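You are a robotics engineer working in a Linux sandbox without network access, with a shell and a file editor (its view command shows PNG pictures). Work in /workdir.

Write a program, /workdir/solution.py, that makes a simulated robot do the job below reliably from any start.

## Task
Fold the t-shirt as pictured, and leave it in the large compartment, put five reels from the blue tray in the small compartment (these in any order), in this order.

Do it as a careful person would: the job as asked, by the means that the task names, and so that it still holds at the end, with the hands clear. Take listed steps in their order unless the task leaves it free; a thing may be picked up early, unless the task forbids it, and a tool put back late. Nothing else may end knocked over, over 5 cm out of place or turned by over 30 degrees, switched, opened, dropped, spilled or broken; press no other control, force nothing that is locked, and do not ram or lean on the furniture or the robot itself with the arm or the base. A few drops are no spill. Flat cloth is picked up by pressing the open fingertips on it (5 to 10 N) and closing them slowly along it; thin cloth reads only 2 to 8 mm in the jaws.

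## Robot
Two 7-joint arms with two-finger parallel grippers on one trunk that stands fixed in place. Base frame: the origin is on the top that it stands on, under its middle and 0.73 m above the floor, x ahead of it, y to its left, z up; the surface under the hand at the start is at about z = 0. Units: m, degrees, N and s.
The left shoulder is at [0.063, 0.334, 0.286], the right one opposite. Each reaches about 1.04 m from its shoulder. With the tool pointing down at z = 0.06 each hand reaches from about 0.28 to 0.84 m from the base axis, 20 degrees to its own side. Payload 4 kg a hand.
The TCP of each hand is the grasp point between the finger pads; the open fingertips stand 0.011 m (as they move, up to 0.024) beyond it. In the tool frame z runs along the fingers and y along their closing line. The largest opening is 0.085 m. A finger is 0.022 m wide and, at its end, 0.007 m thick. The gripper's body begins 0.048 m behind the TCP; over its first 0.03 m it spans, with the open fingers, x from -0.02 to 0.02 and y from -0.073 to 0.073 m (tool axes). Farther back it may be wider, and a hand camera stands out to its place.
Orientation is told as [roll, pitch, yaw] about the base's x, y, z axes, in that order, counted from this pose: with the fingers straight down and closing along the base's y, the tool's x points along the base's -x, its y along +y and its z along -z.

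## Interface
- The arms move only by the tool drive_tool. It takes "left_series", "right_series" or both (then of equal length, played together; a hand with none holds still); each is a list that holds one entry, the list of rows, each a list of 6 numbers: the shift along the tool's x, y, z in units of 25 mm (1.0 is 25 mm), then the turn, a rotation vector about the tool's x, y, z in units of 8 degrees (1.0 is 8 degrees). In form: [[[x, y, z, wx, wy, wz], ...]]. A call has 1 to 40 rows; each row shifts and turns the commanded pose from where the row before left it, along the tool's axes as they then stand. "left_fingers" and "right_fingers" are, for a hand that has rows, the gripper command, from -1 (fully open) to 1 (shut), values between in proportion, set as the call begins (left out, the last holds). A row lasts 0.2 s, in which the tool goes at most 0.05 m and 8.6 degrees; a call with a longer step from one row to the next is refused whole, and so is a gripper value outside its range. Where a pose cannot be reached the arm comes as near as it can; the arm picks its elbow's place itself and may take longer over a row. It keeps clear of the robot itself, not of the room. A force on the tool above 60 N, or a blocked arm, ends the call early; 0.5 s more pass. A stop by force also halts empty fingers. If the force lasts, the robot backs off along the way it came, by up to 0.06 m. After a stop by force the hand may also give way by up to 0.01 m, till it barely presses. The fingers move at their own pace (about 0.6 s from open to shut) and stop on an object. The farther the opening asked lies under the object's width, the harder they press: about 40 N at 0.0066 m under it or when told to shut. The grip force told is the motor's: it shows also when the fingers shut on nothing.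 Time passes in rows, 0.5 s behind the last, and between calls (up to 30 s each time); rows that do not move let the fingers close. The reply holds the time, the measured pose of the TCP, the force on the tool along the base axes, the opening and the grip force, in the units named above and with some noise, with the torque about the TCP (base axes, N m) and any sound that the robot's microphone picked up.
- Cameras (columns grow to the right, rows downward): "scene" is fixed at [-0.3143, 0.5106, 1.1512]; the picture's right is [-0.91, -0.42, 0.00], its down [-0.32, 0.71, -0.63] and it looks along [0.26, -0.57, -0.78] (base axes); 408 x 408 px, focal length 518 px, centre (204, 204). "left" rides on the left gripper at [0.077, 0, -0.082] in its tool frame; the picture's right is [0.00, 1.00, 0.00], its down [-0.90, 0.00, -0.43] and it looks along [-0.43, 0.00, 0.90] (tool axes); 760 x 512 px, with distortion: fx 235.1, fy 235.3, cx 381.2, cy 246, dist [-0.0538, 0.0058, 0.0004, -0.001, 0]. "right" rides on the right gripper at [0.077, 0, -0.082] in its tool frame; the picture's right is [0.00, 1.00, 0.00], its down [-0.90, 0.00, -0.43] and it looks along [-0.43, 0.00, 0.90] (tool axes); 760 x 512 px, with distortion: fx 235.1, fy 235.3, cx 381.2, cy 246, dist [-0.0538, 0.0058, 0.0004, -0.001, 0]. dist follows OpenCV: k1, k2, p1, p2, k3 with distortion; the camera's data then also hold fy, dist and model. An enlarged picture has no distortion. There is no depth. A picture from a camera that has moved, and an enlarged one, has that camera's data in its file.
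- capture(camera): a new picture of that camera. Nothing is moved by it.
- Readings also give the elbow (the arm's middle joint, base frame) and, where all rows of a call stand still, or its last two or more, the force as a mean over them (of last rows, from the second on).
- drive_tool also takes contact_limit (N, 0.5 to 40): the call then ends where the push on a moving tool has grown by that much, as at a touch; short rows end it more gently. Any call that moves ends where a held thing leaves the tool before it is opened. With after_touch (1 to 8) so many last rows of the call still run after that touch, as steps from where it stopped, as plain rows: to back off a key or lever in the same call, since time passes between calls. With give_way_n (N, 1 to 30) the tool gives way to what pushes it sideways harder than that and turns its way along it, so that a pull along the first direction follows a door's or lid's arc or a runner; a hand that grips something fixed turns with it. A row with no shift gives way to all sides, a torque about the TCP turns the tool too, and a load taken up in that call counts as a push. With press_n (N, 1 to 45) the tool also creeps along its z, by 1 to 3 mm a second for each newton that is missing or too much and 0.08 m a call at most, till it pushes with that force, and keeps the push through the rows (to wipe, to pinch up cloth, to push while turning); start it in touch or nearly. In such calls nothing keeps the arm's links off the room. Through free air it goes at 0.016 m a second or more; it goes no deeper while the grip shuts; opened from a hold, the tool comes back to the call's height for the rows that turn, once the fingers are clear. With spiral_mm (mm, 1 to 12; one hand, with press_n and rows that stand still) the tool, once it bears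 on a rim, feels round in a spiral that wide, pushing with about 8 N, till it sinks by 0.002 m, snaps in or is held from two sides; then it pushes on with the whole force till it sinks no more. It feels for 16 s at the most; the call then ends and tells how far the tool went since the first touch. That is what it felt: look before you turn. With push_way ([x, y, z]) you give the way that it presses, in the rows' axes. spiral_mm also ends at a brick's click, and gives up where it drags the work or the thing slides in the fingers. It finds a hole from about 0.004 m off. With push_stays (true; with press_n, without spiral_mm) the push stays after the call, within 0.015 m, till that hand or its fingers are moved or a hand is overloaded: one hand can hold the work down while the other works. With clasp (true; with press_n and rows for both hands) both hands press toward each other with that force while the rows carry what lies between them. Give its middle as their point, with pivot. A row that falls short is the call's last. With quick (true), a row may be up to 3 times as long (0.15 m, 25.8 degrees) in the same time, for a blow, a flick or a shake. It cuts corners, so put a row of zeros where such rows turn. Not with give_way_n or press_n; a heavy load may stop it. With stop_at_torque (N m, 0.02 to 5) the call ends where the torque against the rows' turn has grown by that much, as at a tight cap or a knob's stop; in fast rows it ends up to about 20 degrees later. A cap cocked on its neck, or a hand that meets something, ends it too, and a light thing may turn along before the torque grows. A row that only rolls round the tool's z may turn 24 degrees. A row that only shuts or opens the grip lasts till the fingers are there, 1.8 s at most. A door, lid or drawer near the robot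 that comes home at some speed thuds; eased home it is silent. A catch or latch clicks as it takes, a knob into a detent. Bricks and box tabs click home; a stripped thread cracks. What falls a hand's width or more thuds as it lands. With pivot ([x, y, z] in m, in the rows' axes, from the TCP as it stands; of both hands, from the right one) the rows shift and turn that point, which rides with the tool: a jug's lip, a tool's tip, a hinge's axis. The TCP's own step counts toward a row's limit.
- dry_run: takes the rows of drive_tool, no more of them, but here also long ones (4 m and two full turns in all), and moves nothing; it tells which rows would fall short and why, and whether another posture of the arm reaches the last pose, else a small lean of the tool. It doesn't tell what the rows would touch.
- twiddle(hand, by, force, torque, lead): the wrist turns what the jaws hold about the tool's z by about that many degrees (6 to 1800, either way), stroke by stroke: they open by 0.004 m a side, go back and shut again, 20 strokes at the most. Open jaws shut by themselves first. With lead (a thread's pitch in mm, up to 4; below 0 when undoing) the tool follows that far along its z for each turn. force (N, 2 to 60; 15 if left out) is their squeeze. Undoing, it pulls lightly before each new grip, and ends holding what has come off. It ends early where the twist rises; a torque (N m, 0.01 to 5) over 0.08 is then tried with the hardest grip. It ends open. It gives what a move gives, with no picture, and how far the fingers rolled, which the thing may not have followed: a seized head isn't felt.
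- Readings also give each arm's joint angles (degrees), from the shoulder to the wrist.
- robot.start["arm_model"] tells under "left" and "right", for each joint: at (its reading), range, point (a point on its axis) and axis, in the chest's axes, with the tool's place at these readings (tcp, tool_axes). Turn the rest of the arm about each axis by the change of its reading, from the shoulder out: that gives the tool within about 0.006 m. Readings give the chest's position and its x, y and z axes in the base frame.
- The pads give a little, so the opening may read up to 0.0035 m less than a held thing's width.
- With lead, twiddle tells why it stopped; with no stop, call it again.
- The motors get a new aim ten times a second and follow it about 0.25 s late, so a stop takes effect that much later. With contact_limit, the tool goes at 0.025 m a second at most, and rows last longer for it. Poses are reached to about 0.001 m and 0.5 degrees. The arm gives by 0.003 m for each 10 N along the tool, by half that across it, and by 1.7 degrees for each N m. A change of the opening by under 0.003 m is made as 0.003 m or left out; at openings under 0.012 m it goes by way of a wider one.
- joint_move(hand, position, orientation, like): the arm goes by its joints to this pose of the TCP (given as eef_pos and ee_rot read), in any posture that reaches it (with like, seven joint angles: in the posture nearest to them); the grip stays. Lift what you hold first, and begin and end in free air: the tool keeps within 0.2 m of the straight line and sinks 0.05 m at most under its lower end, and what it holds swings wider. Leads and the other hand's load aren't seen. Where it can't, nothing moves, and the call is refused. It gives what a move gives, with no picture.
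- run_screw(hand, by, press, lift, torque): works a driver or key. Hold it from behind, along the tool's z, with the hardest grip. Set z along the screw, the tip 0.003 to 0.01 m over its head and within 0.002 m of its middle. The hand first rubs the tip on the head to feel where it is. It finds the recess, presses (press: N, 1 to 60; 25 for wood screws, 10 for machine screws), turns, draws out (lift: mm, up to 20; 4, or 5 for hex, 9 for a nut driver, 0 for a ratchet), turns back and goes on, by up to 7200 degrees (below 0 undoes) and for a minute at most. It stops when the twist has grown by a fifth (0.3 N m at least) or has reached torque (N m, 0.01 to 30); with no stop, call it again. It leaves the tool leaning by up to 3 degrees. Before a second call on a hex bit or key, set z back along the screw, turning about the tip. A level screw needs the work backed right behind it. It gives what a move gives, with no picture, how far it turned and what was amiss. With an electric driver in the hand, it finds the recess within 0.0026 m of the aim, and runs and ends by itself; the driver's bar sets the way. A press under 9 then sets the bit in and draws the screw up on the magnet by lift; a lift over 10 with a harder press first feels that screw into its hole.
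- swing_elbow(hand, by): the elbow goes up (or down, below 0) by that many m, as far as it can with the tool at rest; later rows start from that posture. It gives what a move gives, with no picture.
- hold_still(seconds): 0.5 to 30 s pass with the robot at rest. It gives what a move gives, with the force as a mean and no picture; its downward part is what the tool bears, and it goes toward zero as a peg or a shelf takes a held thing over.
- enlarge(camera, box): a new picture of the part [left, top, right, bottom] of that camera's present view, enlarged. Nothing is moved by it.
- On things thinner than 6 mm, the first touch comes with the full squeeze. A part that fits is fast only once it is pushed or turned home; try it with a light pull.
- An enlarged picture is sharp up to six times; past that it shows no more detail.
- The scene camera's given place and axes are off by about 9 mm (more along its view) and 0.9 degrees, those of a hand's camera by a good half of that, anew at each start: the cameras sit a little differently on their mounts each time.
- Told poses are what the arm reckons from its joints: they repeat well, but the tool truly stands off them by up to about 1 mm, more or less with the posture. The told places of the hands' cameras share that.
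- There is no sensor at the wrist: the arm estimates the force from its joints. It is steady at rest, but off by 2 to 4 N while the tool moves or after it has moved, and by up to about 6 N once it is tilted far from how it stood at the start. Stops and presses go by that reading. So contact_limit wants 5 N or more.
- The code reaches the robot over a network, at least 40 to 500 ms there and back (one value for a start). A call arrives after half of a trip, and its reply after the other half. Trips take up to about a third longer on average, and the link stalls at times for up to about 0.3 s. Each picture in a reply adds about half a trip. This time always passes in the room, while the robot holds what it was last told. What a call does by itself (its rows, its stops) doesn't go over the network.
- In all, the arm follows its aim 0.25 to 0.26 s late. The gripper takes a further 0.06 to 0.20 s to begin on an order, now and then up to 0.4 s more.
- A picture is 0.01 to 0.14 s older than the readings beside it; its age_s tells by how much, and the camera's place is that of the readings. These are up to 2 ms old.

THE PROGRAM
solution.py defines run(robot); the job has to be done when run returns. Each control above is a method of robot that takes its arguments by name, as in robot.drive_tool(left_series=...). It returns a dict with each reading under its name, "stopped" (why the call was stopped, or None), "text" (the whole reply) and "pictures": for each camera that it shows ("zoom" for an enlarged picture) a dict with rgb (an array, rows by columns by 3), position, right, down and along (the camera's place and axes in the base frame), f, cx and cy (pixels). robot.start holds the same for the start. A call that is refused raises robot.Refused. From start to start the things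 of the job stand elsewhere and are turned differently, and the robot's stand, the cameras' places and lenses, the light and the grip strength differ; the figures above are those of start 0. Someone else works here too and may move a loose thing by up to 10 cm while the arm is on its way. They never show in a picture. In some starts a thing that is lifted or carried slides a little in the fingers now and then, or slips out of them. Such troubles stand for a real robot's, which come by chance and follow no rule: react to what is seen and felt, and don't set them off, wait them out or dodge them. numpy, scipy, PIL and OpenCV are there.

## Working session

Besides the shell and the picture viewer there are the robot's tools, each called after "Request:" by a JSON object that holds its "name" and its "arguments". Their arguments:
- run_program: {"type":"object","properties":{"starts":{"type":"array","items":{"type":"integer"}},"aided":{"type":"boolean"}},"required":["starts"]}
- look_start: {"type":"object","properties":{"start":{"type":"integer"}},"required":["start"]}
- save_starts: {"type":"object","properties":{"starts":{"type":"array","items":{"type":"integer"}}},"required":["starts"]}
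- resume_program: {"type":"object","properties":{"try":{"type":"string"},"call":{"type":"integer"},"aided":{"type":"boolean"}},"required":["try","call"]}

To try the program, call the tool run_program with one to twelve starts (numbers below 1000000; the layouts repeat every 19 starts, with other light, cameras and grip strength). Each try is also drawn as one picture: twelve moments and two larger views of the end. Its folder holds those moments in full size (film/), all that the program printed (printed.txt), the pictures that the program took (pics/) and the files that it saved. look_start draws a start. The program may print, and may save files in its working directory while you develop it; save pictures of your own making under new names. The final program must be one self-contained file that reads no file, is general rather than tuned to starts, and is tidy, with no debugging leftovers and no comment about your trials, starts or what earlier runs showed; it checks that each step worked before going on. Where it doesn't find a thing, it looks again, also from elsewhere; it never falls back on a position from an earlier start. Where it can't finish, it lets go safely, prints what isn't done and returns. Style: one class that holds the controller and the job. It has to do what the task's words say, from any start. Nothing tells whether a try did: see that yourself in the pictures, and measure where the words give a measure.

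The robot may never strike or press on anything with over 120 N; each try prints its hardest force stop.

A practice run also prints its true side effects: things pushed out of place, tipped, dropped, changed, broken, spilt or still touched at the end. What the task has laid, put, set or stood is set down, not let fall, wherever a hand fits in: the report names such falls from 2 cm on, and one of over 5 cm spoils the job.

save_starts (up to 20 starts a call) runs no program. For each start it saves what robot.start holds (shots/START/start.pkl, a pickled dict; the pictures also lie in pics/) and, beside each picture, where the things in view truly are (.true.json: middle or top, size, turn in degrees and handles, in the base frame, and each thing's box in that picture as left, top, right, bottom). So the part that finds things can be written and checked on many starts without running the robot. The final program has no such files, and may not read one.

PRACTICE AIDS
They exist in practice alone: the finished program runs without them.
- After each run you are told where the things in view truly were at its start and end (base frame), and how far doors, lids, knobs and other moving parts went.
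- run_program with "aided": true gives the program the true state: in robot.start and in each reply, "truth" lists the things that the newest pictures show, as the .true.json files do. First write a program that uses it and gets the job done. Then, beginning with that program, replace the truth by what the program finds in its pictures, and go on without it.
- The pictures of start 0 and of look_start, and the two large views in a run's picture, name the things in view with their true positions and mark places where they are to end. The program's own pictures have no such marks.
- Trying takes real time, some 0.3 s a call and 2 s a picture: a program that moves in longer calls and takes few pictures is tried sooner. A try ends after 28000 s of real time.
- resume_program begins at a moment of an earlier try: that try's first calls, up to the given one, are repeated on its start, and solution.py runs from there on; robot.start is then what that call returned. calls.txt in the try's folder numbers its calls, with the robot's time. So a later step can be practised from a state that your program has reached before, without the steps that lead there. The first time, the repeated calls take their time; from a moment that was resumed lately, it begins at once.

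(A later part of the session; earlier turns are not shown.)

Request:
{"name": "run_program", "arguments": {"starts": [0], "aided": true}}

```text
start 0: the program ran to its end; ended at 10 s after 6 calls; force stops 0; side effects: none; picture: runs/003_start0/film.png
truly, at the start (base frame, m): pink t-shirt middle [0.192, -0.151, 0.032], its own corners (two of the hem, then the upper outer ends) [[0.113, -0.155, 0.001], [0.185, -0.146, 0.001], [0.241, -0.249, 0.001], [0.137, -0.074, 0.001]], the middle of its top edge [0.276, -0.173, 0.005], 21% lying open; reel middle [0.089, 0.185, 0.015], turned 173.0 degrees; small compartment top [0.011, -0.583, 0.004], turned -92.0 degrees; reel middle [0.053, 0.12, 0.015], turned 148.0 degrees; reel middle [0.159, 0.183, 0.015], turned -137.0 degrees; reel middle [0.192, 0.116, 0.015], turned -112.0 degrees; reel middle [0.122, 0.118, 0.015], turned -162.0 degrees; folding leaflet middle [0.509, -0.284, 0.133], turned -86.0 degrees; kit tray middle [0.148, -0.587, 0.011], turned -92.0 degrees
truly, at the end (base frame, m): pink t-shirt middle [0.192, -0.151, 0.032], its own corners (two of the hem, then the upper outer ends) [[0.113, -0.155, 0.001], [0.185, -0.146, 0.001], [0.241, -0.249, 0.001], [0.137, -0.074, 0.001]], the middle of its top edge [0.276, -0.173, 0.005], 21% lying open; reel middle [0.089, 0.185, 0.015], turned 173.0 degrees; small compartment top [0.011, -0.583, 0.004], turned -92.0 degrees; reel middle [0.053, 0.12, 0.015], turned 148.0 degrees; reel middle [0.159, 0.183, 0.015], turned -137.0 degrees; reel middle [0.192, 0.116, 0.015], turned -112.0 degrees; reel middle [0.122, 0.118, 0.015], turned -162.0 degrees; folding leaflet middle [0.509, -0.284, 0.133], turned -86.0 degrees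; kit tray middle [0.148, -0.587, 0.011], turned -92.0 degrees
.0]
left_moment: [-0.03, 0.73, 0.03]
left_finger_gap: 0.0853
left_finger_force: 0.0
left_joint angles: [89.3, 34.9, 9.4, 76.3, 26.4, 67.2, 88.1]
left_elbow: [0.0678, 0.089, 0.6312]
right_eef_pos: [0.5108, -0.5526, 0.2445]
right_ee_rot: [0.0, 0.0, 0.0]
right_wrist_force: [0.1, 0.1, 0.1]
right_moment: [-0.02, 0.02, 0.0]
right_finger_gap: 0.0853
right_finger_force: 0.1
right_joint angles: [-5.9, 31.2, 34.2, 80.4, -17.7, 73.7, -138.9]
right_elbow: [0.2792, -0.3591, 0.644]
left joints allow a turn about the tool's z of: [100.0, -190.0]
chest position: [0.0001, 0.0, 0.2857]
chest axes: [[1.0, 0.0, 0.0], [0.0, 1.0, 0.0], [0.0, 0.0, 1.0]] [] 6.023376941680908 [{'name': 'large compartment', 'top': [0.187, -0.588, 0.004], 'size': [0.226, 0.268], 'yaw': -92.0}, {'name': 'pink t-shirt', 'centre': [0.192, -0.151, 0.032], 'corners': [[0.091, -0.1, 0.004], [0.24, -0.268, 0.008], [0.29, -0.195, 0.002], [0.121, -0.051, 0.004]], 'top_z': 0.111, 'own_corners': [[0.113, -0.155, 0.001], [0.185, -0.146, 0.001], [0.241, -0.249, 0.001], [0.137, -0.074, 0.001]], 'lies_open': 0.21, 'neck': [0.276, -0.173, 0.005]}, {'name': 'reel', 'centre': [0.089, 0.185, 0.015], 'size': [0.033, 0.033, 0.022], 'yaw': 173.0, 'tilt': 0, 'foot_top_z': [0.004, 0.026]}, {'name': 'small compartment', 'top': [0.011, -0.583, 0.004], 'size': [0.226, 0.072], 'yaw': -92.0}, {'name': 'reel', 'centre': [0.053, 0.12, 0.015], 'size': [0.033, 0.033, 0.022], 'yaw': 148.0, 'tilt': 0, 'foot_top_z': [0.004, 0.026]}, {'name': 'reel', 'centre': [0.159, 0.183, 0.015], 'size': [0.033, 0.033, 0.022], 'yaw': -137.0, 'tilt': 0, 'foot_top_z': [0.004, 0.026]}, {'name': 'reel', 'centre': [0.192, 0.116, 0.015], 'size': [0.033, 0.033, 0.022], 'yaw': -112.0, 'tilt': 0, 'foot_top_z':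 [0.004, 0.026]}, {'name': 'reel', 'centre': [0.122, 0.118, 0.015], 'size': [0.033, 0.033, 0.022], 'yaw': -162.0, 'tilt': 0, 'foot_top_z': [0.004, 0.026]}, {'name': 'folding leaflet', 'centre': [0.509, -0.284, 0.133], 'size': [0.42, 0.193, 0.265], 'yaw': -86.0, 'tilt': 0, 'foot_top_z': [0.0, 0.265]}, {'name': 'kit tray', 'centre': [0.148, -0.587, 0.011], 'size': [0.235, 0.355, 0.022], 'yaw': -92.0, 'tilt': 0, 'foot_top_z': [0.0, 0.022]}]
taken 9.802714586257935
1.79 times; it has an f, cx and cy of its own {'position': array([ 0.1627, -0.2008,  0.2835]), 'right': array([-2.3e-03,  1.0e+00, -7.0e-04]), 'down': array([0.5684, 0.0019, 0.8227]), 'along': array([ 0.8227,  0.0015, -0.5684]), 'f': 421.4, 'cx': 381.1, 'cy': 179.4, 'age_s': 0.094} (511, 760, 3)
```

```bash
cd /workdir; ls -R runs/003_start0; cat runs/003_start0/calls.txt; cut -c1-200 runs/003_start0/printed.txt | grep -v '^left_\|^right_\|^chest'
```

```text
runs/003_start0:
calls.txt
film
film.png
pics
printed.txt
solution.py

runs/003_start0/film:
00_0s.png
01_0s.png
02_0s.png
03_10s.png
04_10s.png
05_10s.png
06_10s.png
07_10s.png
08_10s.png
09_10s.png
10_10s.png
11_10s.png

runs/003_start0/pics:
000_left.json
000_left.png
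000_right.json
000_right.png
000_scene.json
000_scene.png
001_zoom.json
001_zoom.png
003_left.json
003_left.png
006_left.json
006_left.png
007_zoom.json
007_zoom.png
1 0.1 s enlarge
2 4.8 s drive_tool
3 4.9 s capture
4 9.5 s drive_tool
5 9.6 s capture
6 9.8 s enlarge
/workdir/runs/003_start0 ['.link', 'solution.py', 'printed.txt', 'pics']
[{'name': 'pink t-shirt', 'centre': [0.192, -0.151, 0.032], 'corners': [[0.091, -0.1, 0.004], [0.24, -0.268, 0.008], [0.29, -0.195, 0.002], [0.121, -0.051, 0.004]], 'top_z': 0.111, 'own_corners': [[0.
2.09 times; it has an f, cx and cy of its own 1.028263807296753
time: 4.8
left joints allow a turn about the tool's z of: [60.0, -330.0]
taken 1.8651471138000488
time: 9.5
left joints allow a turn about the tool's z of: [100.0, -190.0]
taken 9.802714586257935
1.79 times; it has an f, cx and cy of its own {'position': array([ 0.1627, -0.2008,  0.2835]), 'right': array([-2.3e-03,  1.0e+00, -7.0e-04]), 'down': array([0.5684, 0.0019, 0.8227]), 'along': array([
```

View /workdir/runs/003_start0/film.png

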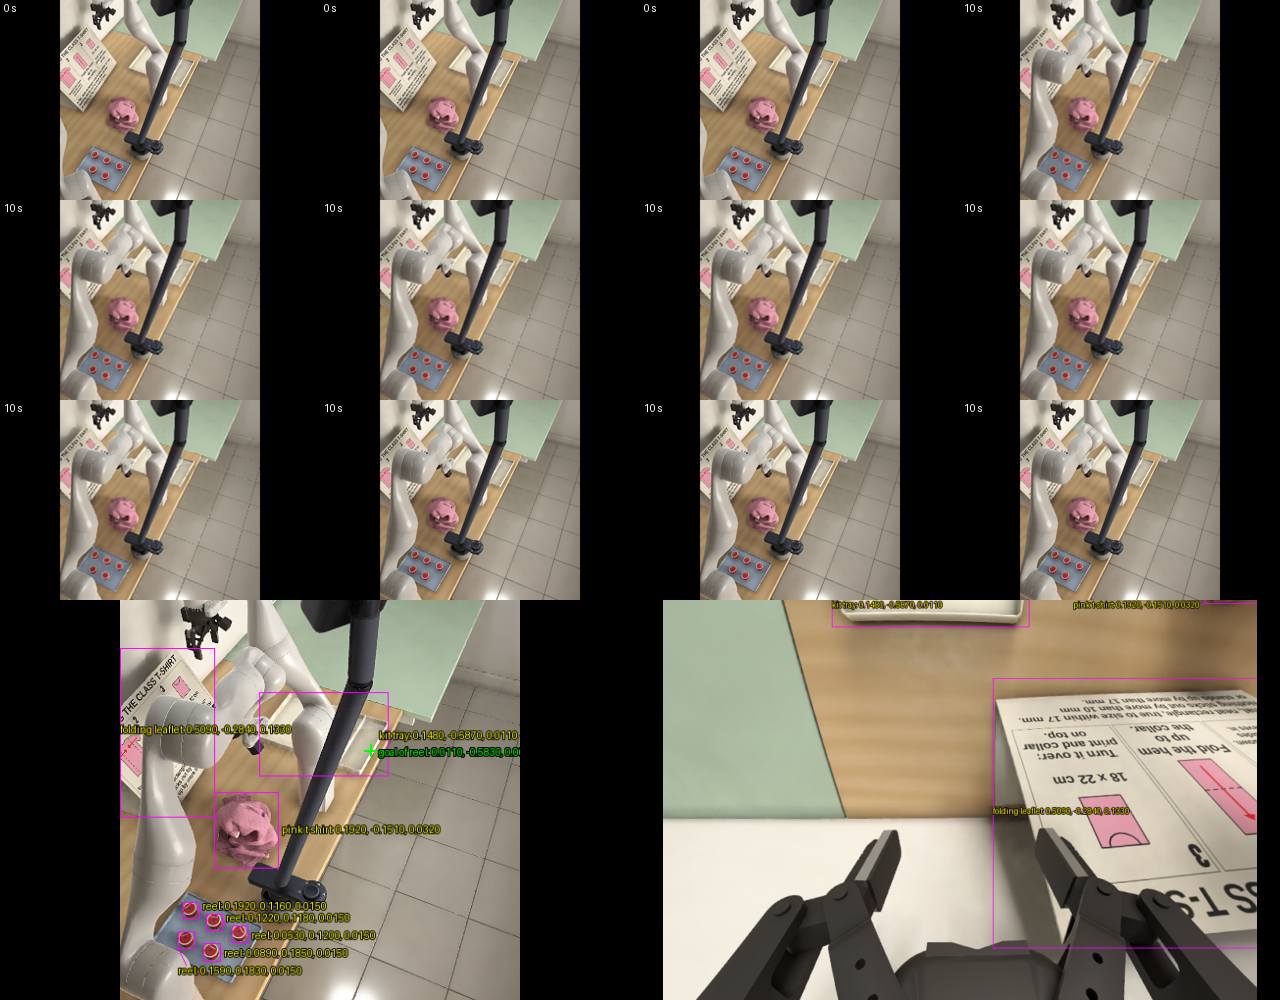

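View /workdir/runs/003_start0/pics/003_left.png

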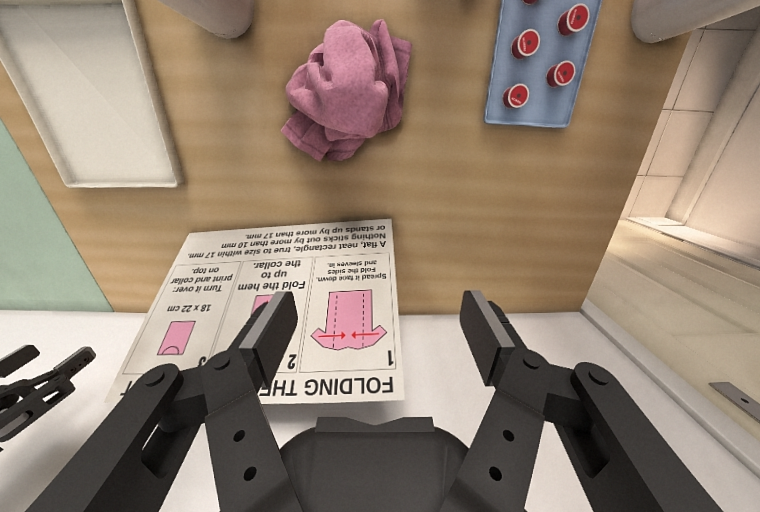

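View /workdir/runs/003_start0/pics/006_left.png

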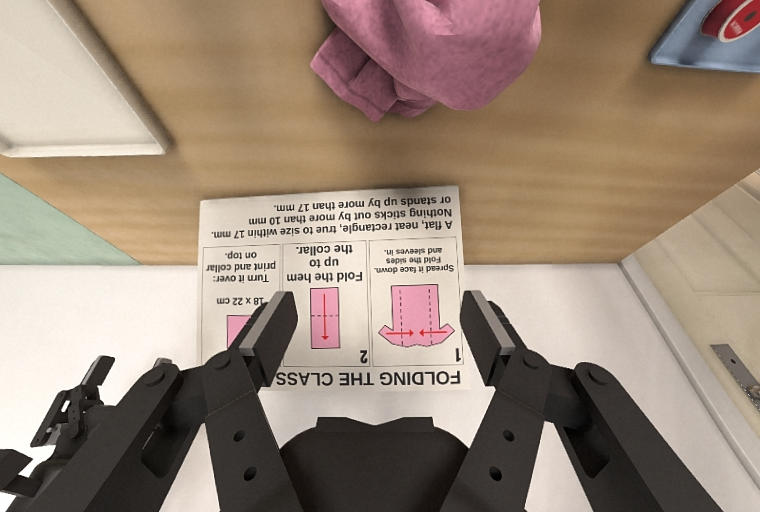

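```bash
cd /workdir; cat > lib.py <<'EOF'
import numpy as np, time, os, json, cv2
from scipy.spatial.transform import Rotation as Rot, Slerp
R0=np.diag([-1.,1,-1])
def rpy(r=0,p=0,y=0): return Rot.from_euler('xyz',[r,p,y],degrees=True).as_matrix()@R0
def to_rpy(R): return Rot.from_matrix(R@R0).as_euler('xyz',degrees=True)
def tool(z,y):
    z=np.array(z,float); z/=np.linalg.norm(z); y=np.array(y,float); y=y-z*(y@z); y/=np.linalg.norm(y)
    return np.column_stack([np.cross(y,z),y,z])
def project(c,P):
    d=np.asarray(P,float)-np.asarray(c['position'])
    z=np.maximum(d@np.asarray(c['along']),1e-4); x=d@np.asarray(c['right'])/z; y=d@np.asarray(c['down'])/z
    if c.get('dist') is not None:
        k1,k2,p1,p2,k3=c['dist']; r2=np.minimum(x*x+y*y,30); g=1+k1*r2+k2*r2*r2+k3*r2**3
        x,y=x*g+2*p1*x*y+p2*(r2+2*x*x), y*g+p1*(r2+2*y*y)+2*p2*x*y
    return np.stack([c['cx']+c['f']*x,c['cy']+c.get('fy',c['f'])*y],-1)
def rays(c,uv):
    uv=np.asarray(uv,float); xd=(uv[...,0]-c['cx'])/c['f']; yd=(uv[...,1]-c['cy'])/c.get('fy',c['f']); x,y=xd,yd
    if c.get('dist') is not None:
        k1,k2,p1,p2,k3=c['dist']
        for _ in range(12):
            r2=x*x+y*y; g=1+k1*r2+k2*r2*r2+k3*r2**3
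            x,y=(xd-2*p1*x*y-p2*(r2+2*x*x))/g,(yd-p1*(r2+2*y*y)-2*p2*x*y)/g
    return x[...,None]*np.asarray(c['right'])+y[...,None]*np.asarray(c['down'])+np.asarray(c['along'])
def onplane(c,uv,z=0):
    d=rays(c,uv); p=np.asarray(c['position']); return p+d*((z-p[2])/d[...,2])[...,None]
def ortho(c,x0=-0.1,x1=0.7,y0=-0.8,y1=0.45,res=0.002,z=0):
    X,Y=np.meshgrid(np.arange(x1,x0,-res),np.arange(y1,y0,-res),indexing='ij')
    uv=project(c,np.stack([X,Y,np.full_like(X,z)],-1)).astype(np.float32)
    return cv2.remap(c['rgb'],uv[...,0],uv[...,1],cv2.INTER_CUBIC)
def grid(im,x1=0.7,y1=0.45,res=0.002,step=0.1):
    im=im.copy()
    for k in np.arange(-2,2,step):
        r=int(round((x1-k)/res)); c=int(round((y1-k)/res))
        if 0<=r<im.shape[0]: im[r,::4]=(0,0,255); cv2.putText(im,f'{k:.2f}',(2,r-2),0,0.35,(0,0,255),1)
        if 0<=c<im.shape[1]: im[::4,c]=(0,0,255); cv2.putText(im,f'{k:.2f}',(c+2,10),0,0.35,(0,0,255),1)
    return im
def load(p):
    c=json.load(open(p.replace('.png','.json'))); c['rgb']=cv2.imread(p)[...,::-1].copy(); return c
def save(p,im): cv2.imwrite(p,np.ascontiguousarray(im[...,::-1]))
class Dev:
    def __init__(s,robot):
        s.rb=robot; s.r=robot.start; s.t0=time.time(); s.truth=robot.start.get('truth')
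    def pose(s,h): return np.array(s.r[h+'_eef_pos']), rpy(*s.r[h+'_ee_rot'])
    def path(s,h,wps,v,w):
        p,R=s.pose(h); T=[0]; P=[p]; Q=[R]
        for wp in wps:
            q,S=wp if isinstance(wp,tuple) else (wp,None)
            q=P[-1] if q is None else np.array(q,float); S=Q[-1] if S is None else S
            T.append(T[-1]+max(np.linalg.norm(q-P[-1])/v,np.degrees(Rot.from_matrix(Q[-1].T@S).magnitude())/w,1e-3)); P.append(q); Q.append(S)
        return np.array(T),np.array(P),Q
    def move(s,left=None,right=None,v=0.2,w=40,lf=None,rf=None,pad=0,**kw):
        ps={h:s.path(h,x,v,w) for h,x in (('left',left),('right',right)) if x is not None}
        if len(ps)==2 and len(left)==len(right):
            T=np.r_[0,np.cumsum(np.maximum(np.diff(ps['left'][0]),np.diff(ps['right'][0])))]
            ps={h:(T,)+p[1:] for h,p in ps.items()}
        n=max(1,int(np.ceil(max(p[0][-1] for p in ps.values())/0.2)))
        rows={}
        for h,(T,P,Q) in ps.items():
            t=np.clip(np.linspace(0,T[-1],n+1),0,T[-1]); pp=np.stack([np.interp(t,T,P[:,k]) for k in range(3)],1); RR=Slerp(T,Rot.from_matrix(Q))(t).as_matrix()
            rows[h]=[[float(x) for x in np.r_[RR[i].T@(pp[i+1]-pp[i])/0.025,np.degrees(Rot.from_matrix(RR[i].T@RR[i+1]).as_rotvec())/8]] for i in range(n)]+[[0.]*6]*pad
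        for a in range(0,n+pad,40):
            args={h+'_series':[r[a:a+40]] for h,r in rows.items()}
            if lf is not None: args['left_fingers']=lf
            if rf is not None: args['right_fingers']=rf
            t=time.time(); t1=s.r['time']
            s.r=s.rb.drive_tool(**args,**kw)
            s.rep(list(ps),t,t1,{h:p[1][-1] for h,p in ps.items()} if a+40>=n+pad else None)
            if s.r['stopped']: break
        return s.r
    def rep(s,hs,t,t1,goal=None):
        r=s.r
        for h in hs:
            e='' if not goal else ' err %.3f'%np.linalg.norm(goal[h]-r[h+'_eef_pos'])
            print(f"[{r['time']:.1f} +{r['time']-t1:.1f}s real {time.time()-t:.1f}] {h[0]} {r[h+'_eef_pos']} {r[h+'_ee_rot']} F{r[h+'_wrist_force']} gap {r[h+'_finger_gap']} {r[h+'_finger_force']}{e} q{[int(a) for a in r[h+'_joint angles']]}", r['stopped'] or '',flush=True)
        ex=[l for l in r['text'].split('\n') if not l.startswith(('left','right','time','chest'))]
        if ex: print('   !!',ex)
    def grip(s,h,f,n=1,**kw):
        t=time.time(); t1=s.r['time']
        s.r=s.rb.drive_tool(**{h+'_series':[[[0.]*6]*n],h+'_fingers':f},**kw); s.rep([h],t,t1)
    def jm(s,h,p,R,like=None):
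        t=time.time(); t1=s.r['time']
        kw={} if like is None else {'like':[float(a) for a in like]}
        s.r=s.rb.joint_move(hand=h,position=[float(a) for a in p],orientation=[float(a) for a in to_rpy(R)],**kw); s.rep([h],t,t1)
    def cap(s,cam):
        r=s.rb.capture(camera=cam); s.truth=r.get('truth'); s.shirt(); return r['pictures'][cam]
    def shirt(s):
        for t in s.truth or []:
            if 'shirt' in t['name']: print('   shirt',{k:v for k,v in t.items() if k not in('name','box')}); return t
EOF
python3 -c "
from lib import *
c=load('runs/003_start0/pics/003_left.png'); save('w/o.png',grid(ortho(c,y0=-1.0,y1=0.45,res=0.0012),res=0.0012))
"
cat > solution.py <<'EOF'
import sys; sys.path.insert(0,'/workdir')
from lib import *
def run(robot):
    d=Dev(robot)
    d.move(left=[([0.22,-0.15,0.33],rpy())],right=[([0.4,-0.55,0.36],rpy())])
    d.move(left=[([0.2,-0.15,0.2],rpy())])
    d.cap('left')
    d.move(left=[[0.2,-0.15,0.075]],v=0.1)
    d.cap('left')
    d.grip('left',1)
    d.cap('left')
    d.move(left=[[0.2,-0.15,0.3],[0.25,-0.12,0.55]],v=0.15)
    d.cap('scene')
    d.cap('left')
    d.move(right=[([0.35,-0.5,0.35],rpy(0,-50,100))])
    d.cap('right')
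EOF
```

```text
(no output)
```

View /workdir/w/o.png

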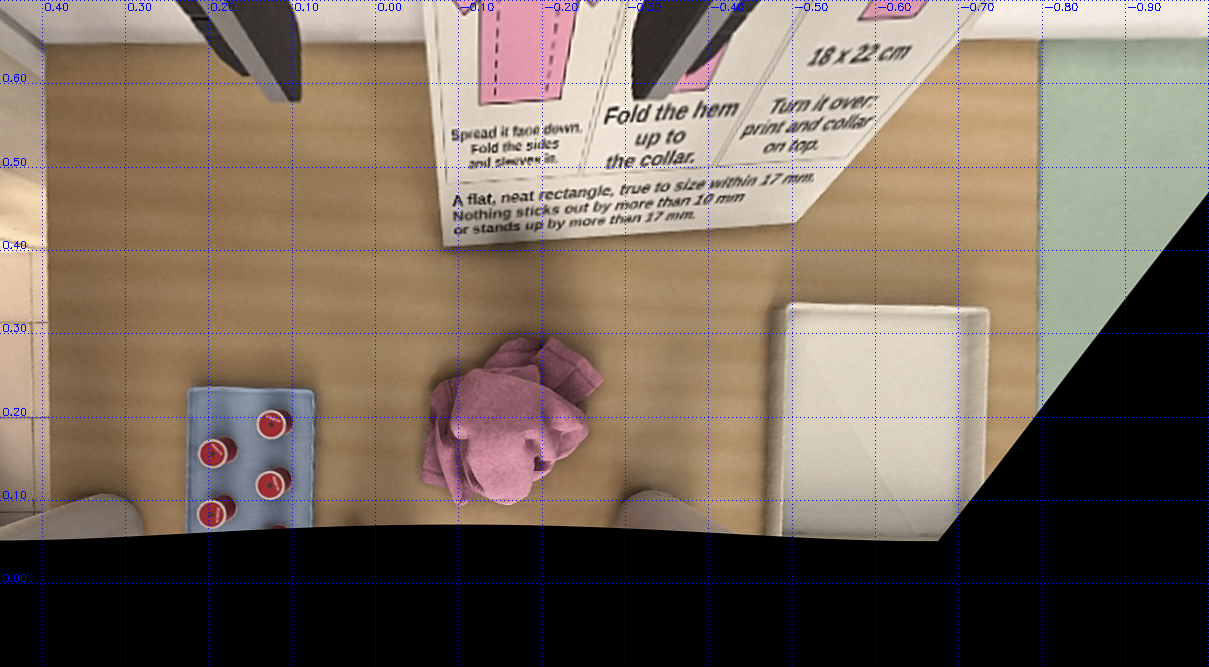

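Request:
{"name": "run_program", "arguments": {"starts": [0], "aided": true}}

```text
start 0: the program ran to its end; ended at 17 s after 12 calls; force stops 0; side effects: class tee is still touched; picture: runs/004_start0/film.png
truly, at the start (base frame, m): pink t-shirt middle [0.192, -0.151, 0.032], its own corners (two of the hem, then the upper outer ends) [[0.113, -0.155, 0.001], [0.185, -0.146, 0.001], [0.241, -0.249, 0.001], [0.137, -0.074, 0.001]], the middle of its top edge [0.276, -0.173, 0.005], 21% lying open; reel middle [0.089, 0.185, 0.015], turned 173.0 degrees; small compartment top [0.011, -0.583, 0.004], turned -92.0 degrees; reel middle [0.053, 0.12, 0.015], turned 148.0 degrees; reel middle [0.159, 0.183, 0.015], turned -137.0 degrees; reel middle [0.192, 0.116, 0.015], turned -112.0 degrees; reel middle [0.122, 0.118, 0.015], turned -162.0 degrees; folding leaflet middle [0.509, -0.284, 0.133], turned -86.0 degrees; kit tray middle [0.148, -0.587, 0.011], turned -92.0 degrees
truly, at the end (base frame, m): large compartment top [0.187, -0.588, 0.004], turned -92.0 degrees; pink t-shirt middle [0.227, -0.123, 0.405], its own corners (two of the hem, then the upper outer ends) [[0.174, -0.157, 0.341], [0.213, -0.115, 0.381], [0.279, -0.167, 0.32], [0.145, -0.118, 0.248]], the middle of its top edge [0.319, -0.096, 0.352], 13% lying open; reel middle [0.089, 0.185, 0.015], turned 173.0 degrees; small compartment top [0.011, -0.583, 0.004], turned -92.0 degrees; reel middle [0.053, 0.12, 0.015], turned 148.0 degrees; reel middle [0.159, 0.183, 0.015], turned -137.0 degrees; reel middle [0.192, 0.116, 0.015], turned -112.0 degrees; reel middle [0.122, 0.118, 0.015], turned -162.0 degrees; folding leaflet middle [0.509, -0.284,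 0.133], turned -86.0 degrees; kit tray middle [0.148, -0.587, 0.011], turned -92.0 degrees
2], 'corners': [[0.091, -0.1, 0.004], [0.24, -0.268, 0.008], [0.29, -0.195, 0.002], [0.121, -0.051, 0.004]], 'top_z': 0.111, 'own_corners': [[0.113, -0.155, 0.001], [0.185, -0.146, 0.001], [0.241, -0.249, 0.001], [0.137, -0.074, 0.001]], 'lies_open': 0.21, 'neck': [0.276, -0.173, 0.005]}
[6.0 +2.2s real 5.1] l [0.1999, -0.1494, 0.0743] [0.1, 0.0, 0.0] F[0.0, -0.5, 1.4] gap 0.0853 0.0 err 0.001 q[73, 40, 0, 93, 0, 45, 106] 
   shirt {'centre': [0.192, -0.149, 0.029], 'corners': [[0.091, -0.1, 0.004], [0.24, -0.268, 0.009], [0.291, -0.185, 0.002], [0.121, -0.051, 0.004]], 'top_z': 0.097, 'own_corners': [[0.113, -0.155, 0.001], [0.185, -0.146, 0.001], [0.241, -0.249, 0.001], [0.137, -0.074, 0.001]], 'lies_open': 0.21, 'neck': [0.276, -0.173, 0.005]}
[8.7 +2.7s real 20.7] l [0.1999, -0.1497, 0.0754] [0.0, 0.0, 0.0] F[0.3, -0.8, 1.5] gap 0.008 30.4 q[73, 40, 0, 93, 0, 45, 106] 
   shirt {'centre': [0.192, -0.147, 0.028], 'corners': [[0.091, -0.148, 0.001], [0.24, -0.264, 0.012], [0.29, -0.168, 0.002], [0.121, -0.051, 0.004]], 'top_z': 0.098, 'own_corners': [[0.113, -0.155, 0.001], [0.185, -0.146, 0.001], [0.239, -0.248, 0.001], [0.137, -0.074, 0.001]], 'lies_open': 0.2, 'neck': [0.276, -0.173, 0.005]}
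[12.8 +4.1s real 37.0] l [0.2402, -0.1243, 0.494] [-1.3, -0.2, 0.1] F[0.0, -0.6, 0.5] gap 0.008 30.7 err 0.057 q[70, 29, 7, 32, -4, 117, 113] 
   shirt {'centre': [0.227, -0.123, 0.405], 'corners': [[0.159, -0.095, 0.27], [0.125, -0.158, 0.338], [0.314, -0.165, 0.404], [0.33, -0.099, 0.365]], 'top_z': 0.517, 'own_corners': [[0.175, -0.158, 0.341], [0.213, -0.116, 0.381], [0.278, -0.167, 0.32], [0.147, -0.121, 0.248]], 'lies_open': 0.13, 'neck': [0.319, -0.097, 0.351]}
   shirt {'centre': [0.227, -0.122, 0.405], 'corners': [[0.133, -0.16, 0.337], [0.316, -0.162, 0.404], [0.33, -0.098, 0.366], [0.158, -0.089, 0.271]], 'top_z': 0.517, 'own_corners': [[0.173, -0.155, 0.341], [0.214, -0.115, 0.381], [0.279, -0.167, 0.32], [0.145, -0.114, 0.248]], 'lies_open': 0.13, 'neck': [0.319, -0.095, 0.352]}
[16.5 +3.7s real 26.6] r [0.3501, -0.5004, 0.3492] [-0.4, -49.9, 100.5] F[-1.7, -2.1, -2.7] gap 0.0853 0.0 err 0.001 q[-47, 31, 6, 75, -26, 117, -28] 
   shirt {'centre': [0.227, -0.123, 0.405], 'corners': [[0.131, -0.161, 0.338], [0.316, -0.163, 0.404], [0.33, -0.098, 0.366], [0.157, -0.092, 0.27]], 'top_z': 0.517, 'own_corners': [[0.173, -0.157, 0.341], [0.213, -0.115, 0.381], [0.279, -0.167, 0.32], [0.145, -0.118, 0.248]], 'lies_open': 0.13, 'neck': [0.319, -0.096, 0.352]}
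```

```bash
cd /workdir; ls runs/004_start0/pics; cat > mont.py <<'EOF'
import sys,cv2,numpy as np,glob
def mont(files,out,cols=2,h=512):
    ims=[]
    for f in files:
        im=cv2.imread(f) if isinstance(f,str) else f
        im=cv2.resize(im,(int(im.shape[1]*h/im.shape[0]),h),interpolation=cv2.INTER_AREA if im.shape[0]>h else cv2.INTER_CUBIC)
        if isinstance(f,str): cv2.putText(im,f.split('/')[-1][:-4],(3,14),0,0.5,(0,255,255),1)
        ims.append(im)
    rows=[np.hstack(ims[i:i+cols]) for i in range(0,len(ims),cols)]
    W=max(r.shape[1] for r in rows)
    cv2.imwrite(out,np.vstack([np.pad(r,((0,0),(0,W-r.shape[1]),(0,0))) for r in rows]))
if __name__=='__main__':
    mont(sys.argv[3:],'/workdir/w/m.png',int(sys.argv[1]),int(sys.argv[2]))
EOF
python3 mont.py 2 420 $(ls runs/004_start0/pics/*.png | grep -v 000_)
```

```text
000_left.json
000_left.png
000_right.json
000_right.png
000_scene.json
000_scene.png
003_left.json
003_left.png
006_left.json
006_left.png
008_left.json
008_left.png
011_scene.json
011_scene.png
012_left.json
012_left.png
014_right.json
014_right.png
```

View /workdir/w/m.png

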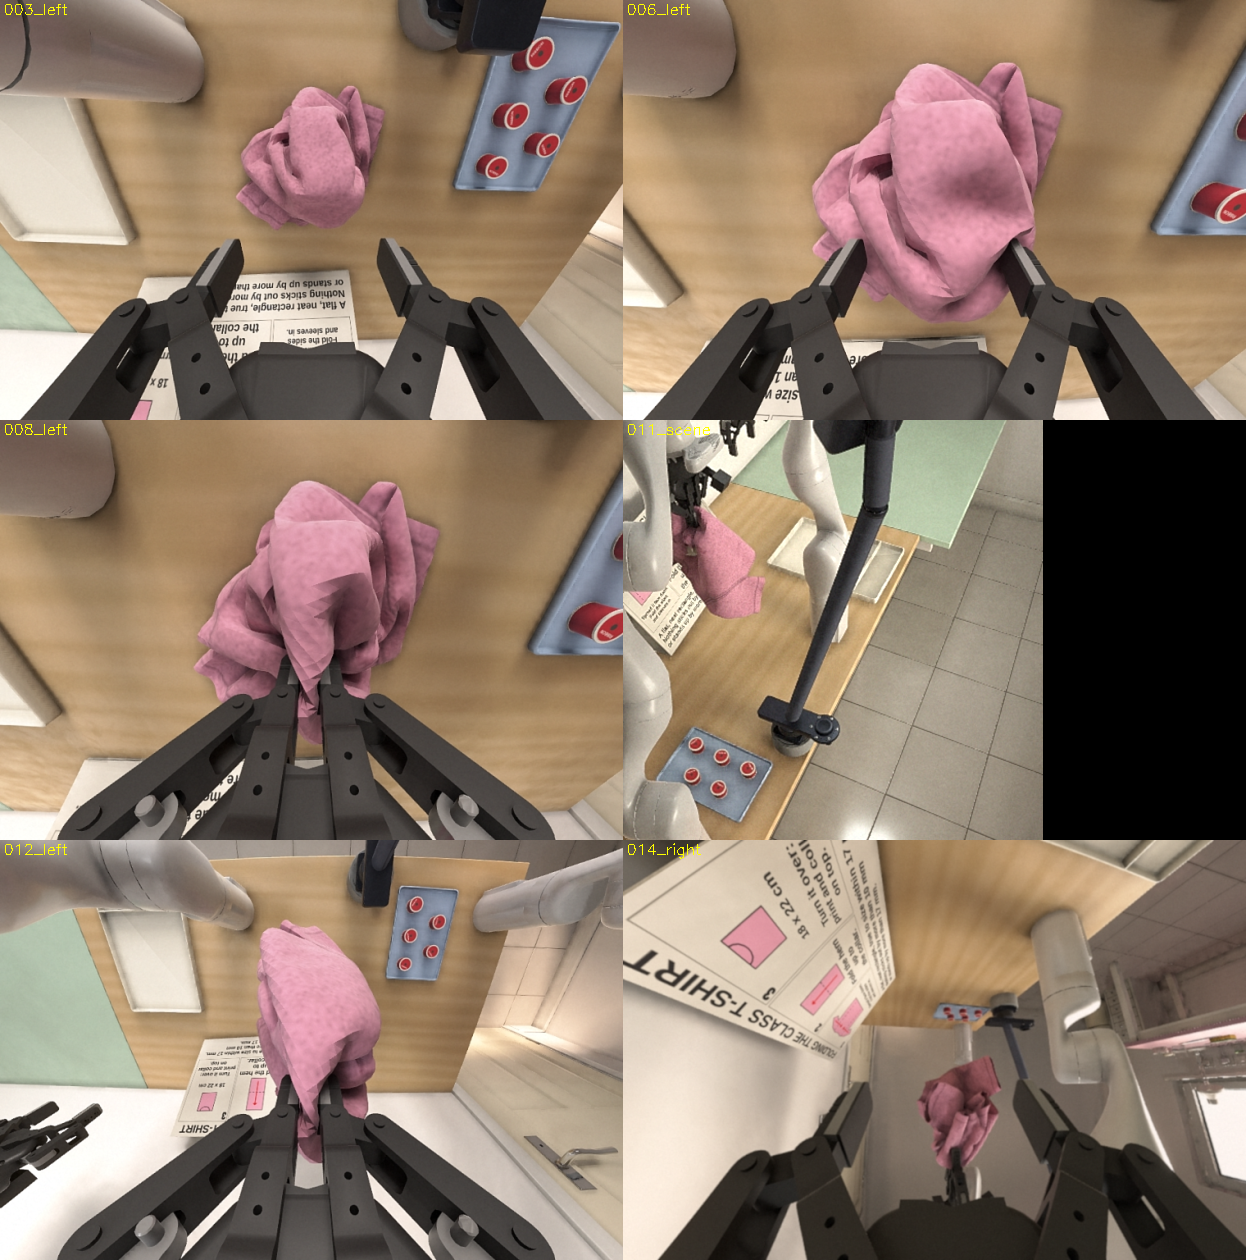

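```bash
cd /workdir; cat > kin.py <<'EOF'
import numpy as np, pickle
from scipy.spatial.transform import Rotation as Rot
from lib import *
def rod(a,t):
    K=np.array([[0,-a[2],a[1]],[a[2],0,-a[0]],[-a[1],a[0],0]]); return np.eye(3)+np.sin(t)*K+(1-np.cos(t))*K@K
class Arm:
    def __init__(s,start,h):
        m=start['arm_model'][h]; s.at=np.array(m['at']); s.rng=np.array(m['range'])
        c=np.array(start['chest position']); s.pt=np.array(m['point'])+c; s.ax=np.array(m['axis']); s.ax/=np.linalg.norm(s.ax,axis=1)[:,None]
        s.tcp=np.array(m['tcp'])+c; s.R=np.array(m['tool_axes']).T
    def fk(s,q):
        R=np.eye(3); t=np.zeros(3); P=[];A=[]
        for i in range(7):
            P.append(R@s.pt[i]+t); A.append(R@s.ax[i])
            Q=rod(s.ax[i],np.radians(q[i]-s.at[i])); t=t+R@(s.pt[i]-Q@s.pt[i]); R=R@Q
        return R@s.tcp+t,R@s.R,np.array(P),np.array(A)
    def ik(s,p,R,q,it=80,pref=None):
        q=np.array(q,float); lo=s.rng[:,0]+3; hi=s.rng[:,1]-3
        for k in range(it):
            a,B,P,A=s.fk(q); e=np.r_[p-a,0.3*Rot.from_matrix(R@B.T).as_rotvec()]
            J=np.vstack([np.cross(A,a-P).T,0.3*A.T]); free=np.ones(7)
            for _ in range(3):
                Jf=J*free; Ji=Jf.T@np.linalg.inv(Jf@Jf.T+1e-4*np.eye(6)); dq=Ji@e
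                if pref is not None and k<it-20: dq+=(np.eye(7)-Ji@Jf)@(0.1*np.radians(pref-q)*free)
                bad=((q<=lo+1e-6)&(dq<0))|((q>=hi-1e-6)&(dq>0))
                if not bad.any(): break
                free[bad]=0
            dq=np.degrees(dq); dq*=min(1,15/max(np.abs(dq).max(),1e-9)); q=np.clip(q+dq,lo,hi)
            if np.linalg.norm(e)<1e-4 and (pref is None or k>it-20): break
        return q,np.linalg.norm(e)
S=pickle.load(open('/workdir/shots/0/start.pkl','rb'))
ARM={h:Arm(S,h) for h in('left','right')}
def solve(h,p,R,n=12):
    rs=np.random.RandomState(0); out=[]
    for k in range(n):
        q0=np.array([60 if h=='left' else 30,30,0,80,0,60,0])+rs.randn(7)*[30,15,30,20,60,40,90]
        q,e=ARM[h].ik(np.array(p,float),R,np.clip(q0,ARM[h].rng[:,0],ARM[h].rng[:,1]),pref=np.array([q0[0],20,0,80,0,q0[5],q0[6]]))
        if e<2e-3 and not any(np.abs(q-o).max()<25 for o in out): out.append(q)
    return out
if __name__=='__main__':
    np.set_printoptions(precision=3,suppress=True)
    for h in ARM: print(ARM[h].fk(np.zeros(7)))
    for q in solve('left',[0.25,-0.15,0.72],tool([0.2,-1,-0.3],[1,0,0])): print(q.round(),ARM['left'].fk(q)[2][3])
EOF
python3 kin.py
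cat > solution.py <<'EOF'
import sys; sys.path.insert(0,'/workdir')
from lib import *
def run(robot):
    print('begin',time.time())
    d=Dev(robot); t=d.shirt()
    st=int(os.getcwd().split('start')[-1])
    c=np.array(t['centre']); 
    k=np.array(t['own_corners'][2 if st<2 else 3]); 
    print(k)
    u=c-k; u[2]=0; u/=np.linalg.norm(u); g=k+0.02*u
    d.move(left=[([0.3,-0.1,0.36],rpy())],right=[([0.4,-0.6,0.36],rpy())])
    d.move(left=[([g[0],g[1],0.15],rpy())],lf=0)
    d.cap('left')
    d.move(left=[[g[0],g[1],0.035]],v=0.15)
    d.move(left=[[g[0],g[1],0.0]],v=0.02,contact_limit=6)
    d.grip('left',1,6,press_n=6)
    d.cap('left')
    d.move(left=[[g[0],g[1],0.2],([0.24,-0.15,0.4],rpy(-20,0,0)),([0.24,-0.15,0.72],rpy(-70,0,0))],v=0.24)
    d.cap('left')
    d.move(right=[([0.33,-0.55,0.45],rpy(0,-55,100))])
    d.cap('right')
    print('end',time.time())
EOF
```

```text
(array([0.06 , 0.329, 1.33 ]), array([[-1., -0., -0.],
       [ 0., -1.,  0.],
       [-0.,  0.,  1.]]), array([[0.06 , 0.33 , 0.157],
       [0.06 , 0.335, 0.286],
       [0.06 , 0.342, 0.496],
       [0.06 , 0.335, 0.707],
       [0.06 , 0.329, 0.915],
       [0.06 , 0.329, 1.021],
       [0.06 , 0.329, 1.188]]), array([[ 0.,  0., -1.],
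       [-0.,  1.,  0.],
       [ 0.,  0.,  1.],
       [-0.,  1., -0.],
       [-0.,  0.,  1.],
       [-0.,  1., -0.],
       [-0.,  0.,  1.]]))
(array([ 0.06 , -0.329,  1.33 ]), array([[-1., -0.,  0.],
       [ 0., -1., -0.],
       [ 0., -0.,  1.]]), array([[ 0.06 , -0.33 ,  0.157],
       [ 0.06 , -0.335,  0.286],
       [ 0.06 , -0.342,  0.496],
       [ 0.06 , -0.335,  0.706],
       [ 0.06 , -0.329,  0.915],
       [ 0.06 , -0.329,  1.021],
       [ 0.06 , -0.329,  1.188]]), array([[ 0.,  0.,  1.],
       [ 0.,  1.,  0.],
       [-0., -0., -1.],
       [-0.,  1.,  0.],
       [-0.,  0., -1.],
       [-0.,  1.,  0.],
       [-0.,  0., -1.]]))
[139. -22.  47.  80.  30.  41. 172.] [0.182 0.427 0.677]
[ 39.  -9. -12.  79. 140. -45.  41.] [0.012 0.376 0.701]
[  96.  -12.   29.   80.  -15.   39. -156.] [0.074 0.412 0.698]
[  57.   -9.    1.   79.  -34.   43. -143.] [0.028 0.388 0.701]
[  7. -11. -34.  78. 127. -51.  48.] [-0.02   0.347  0.699]
```

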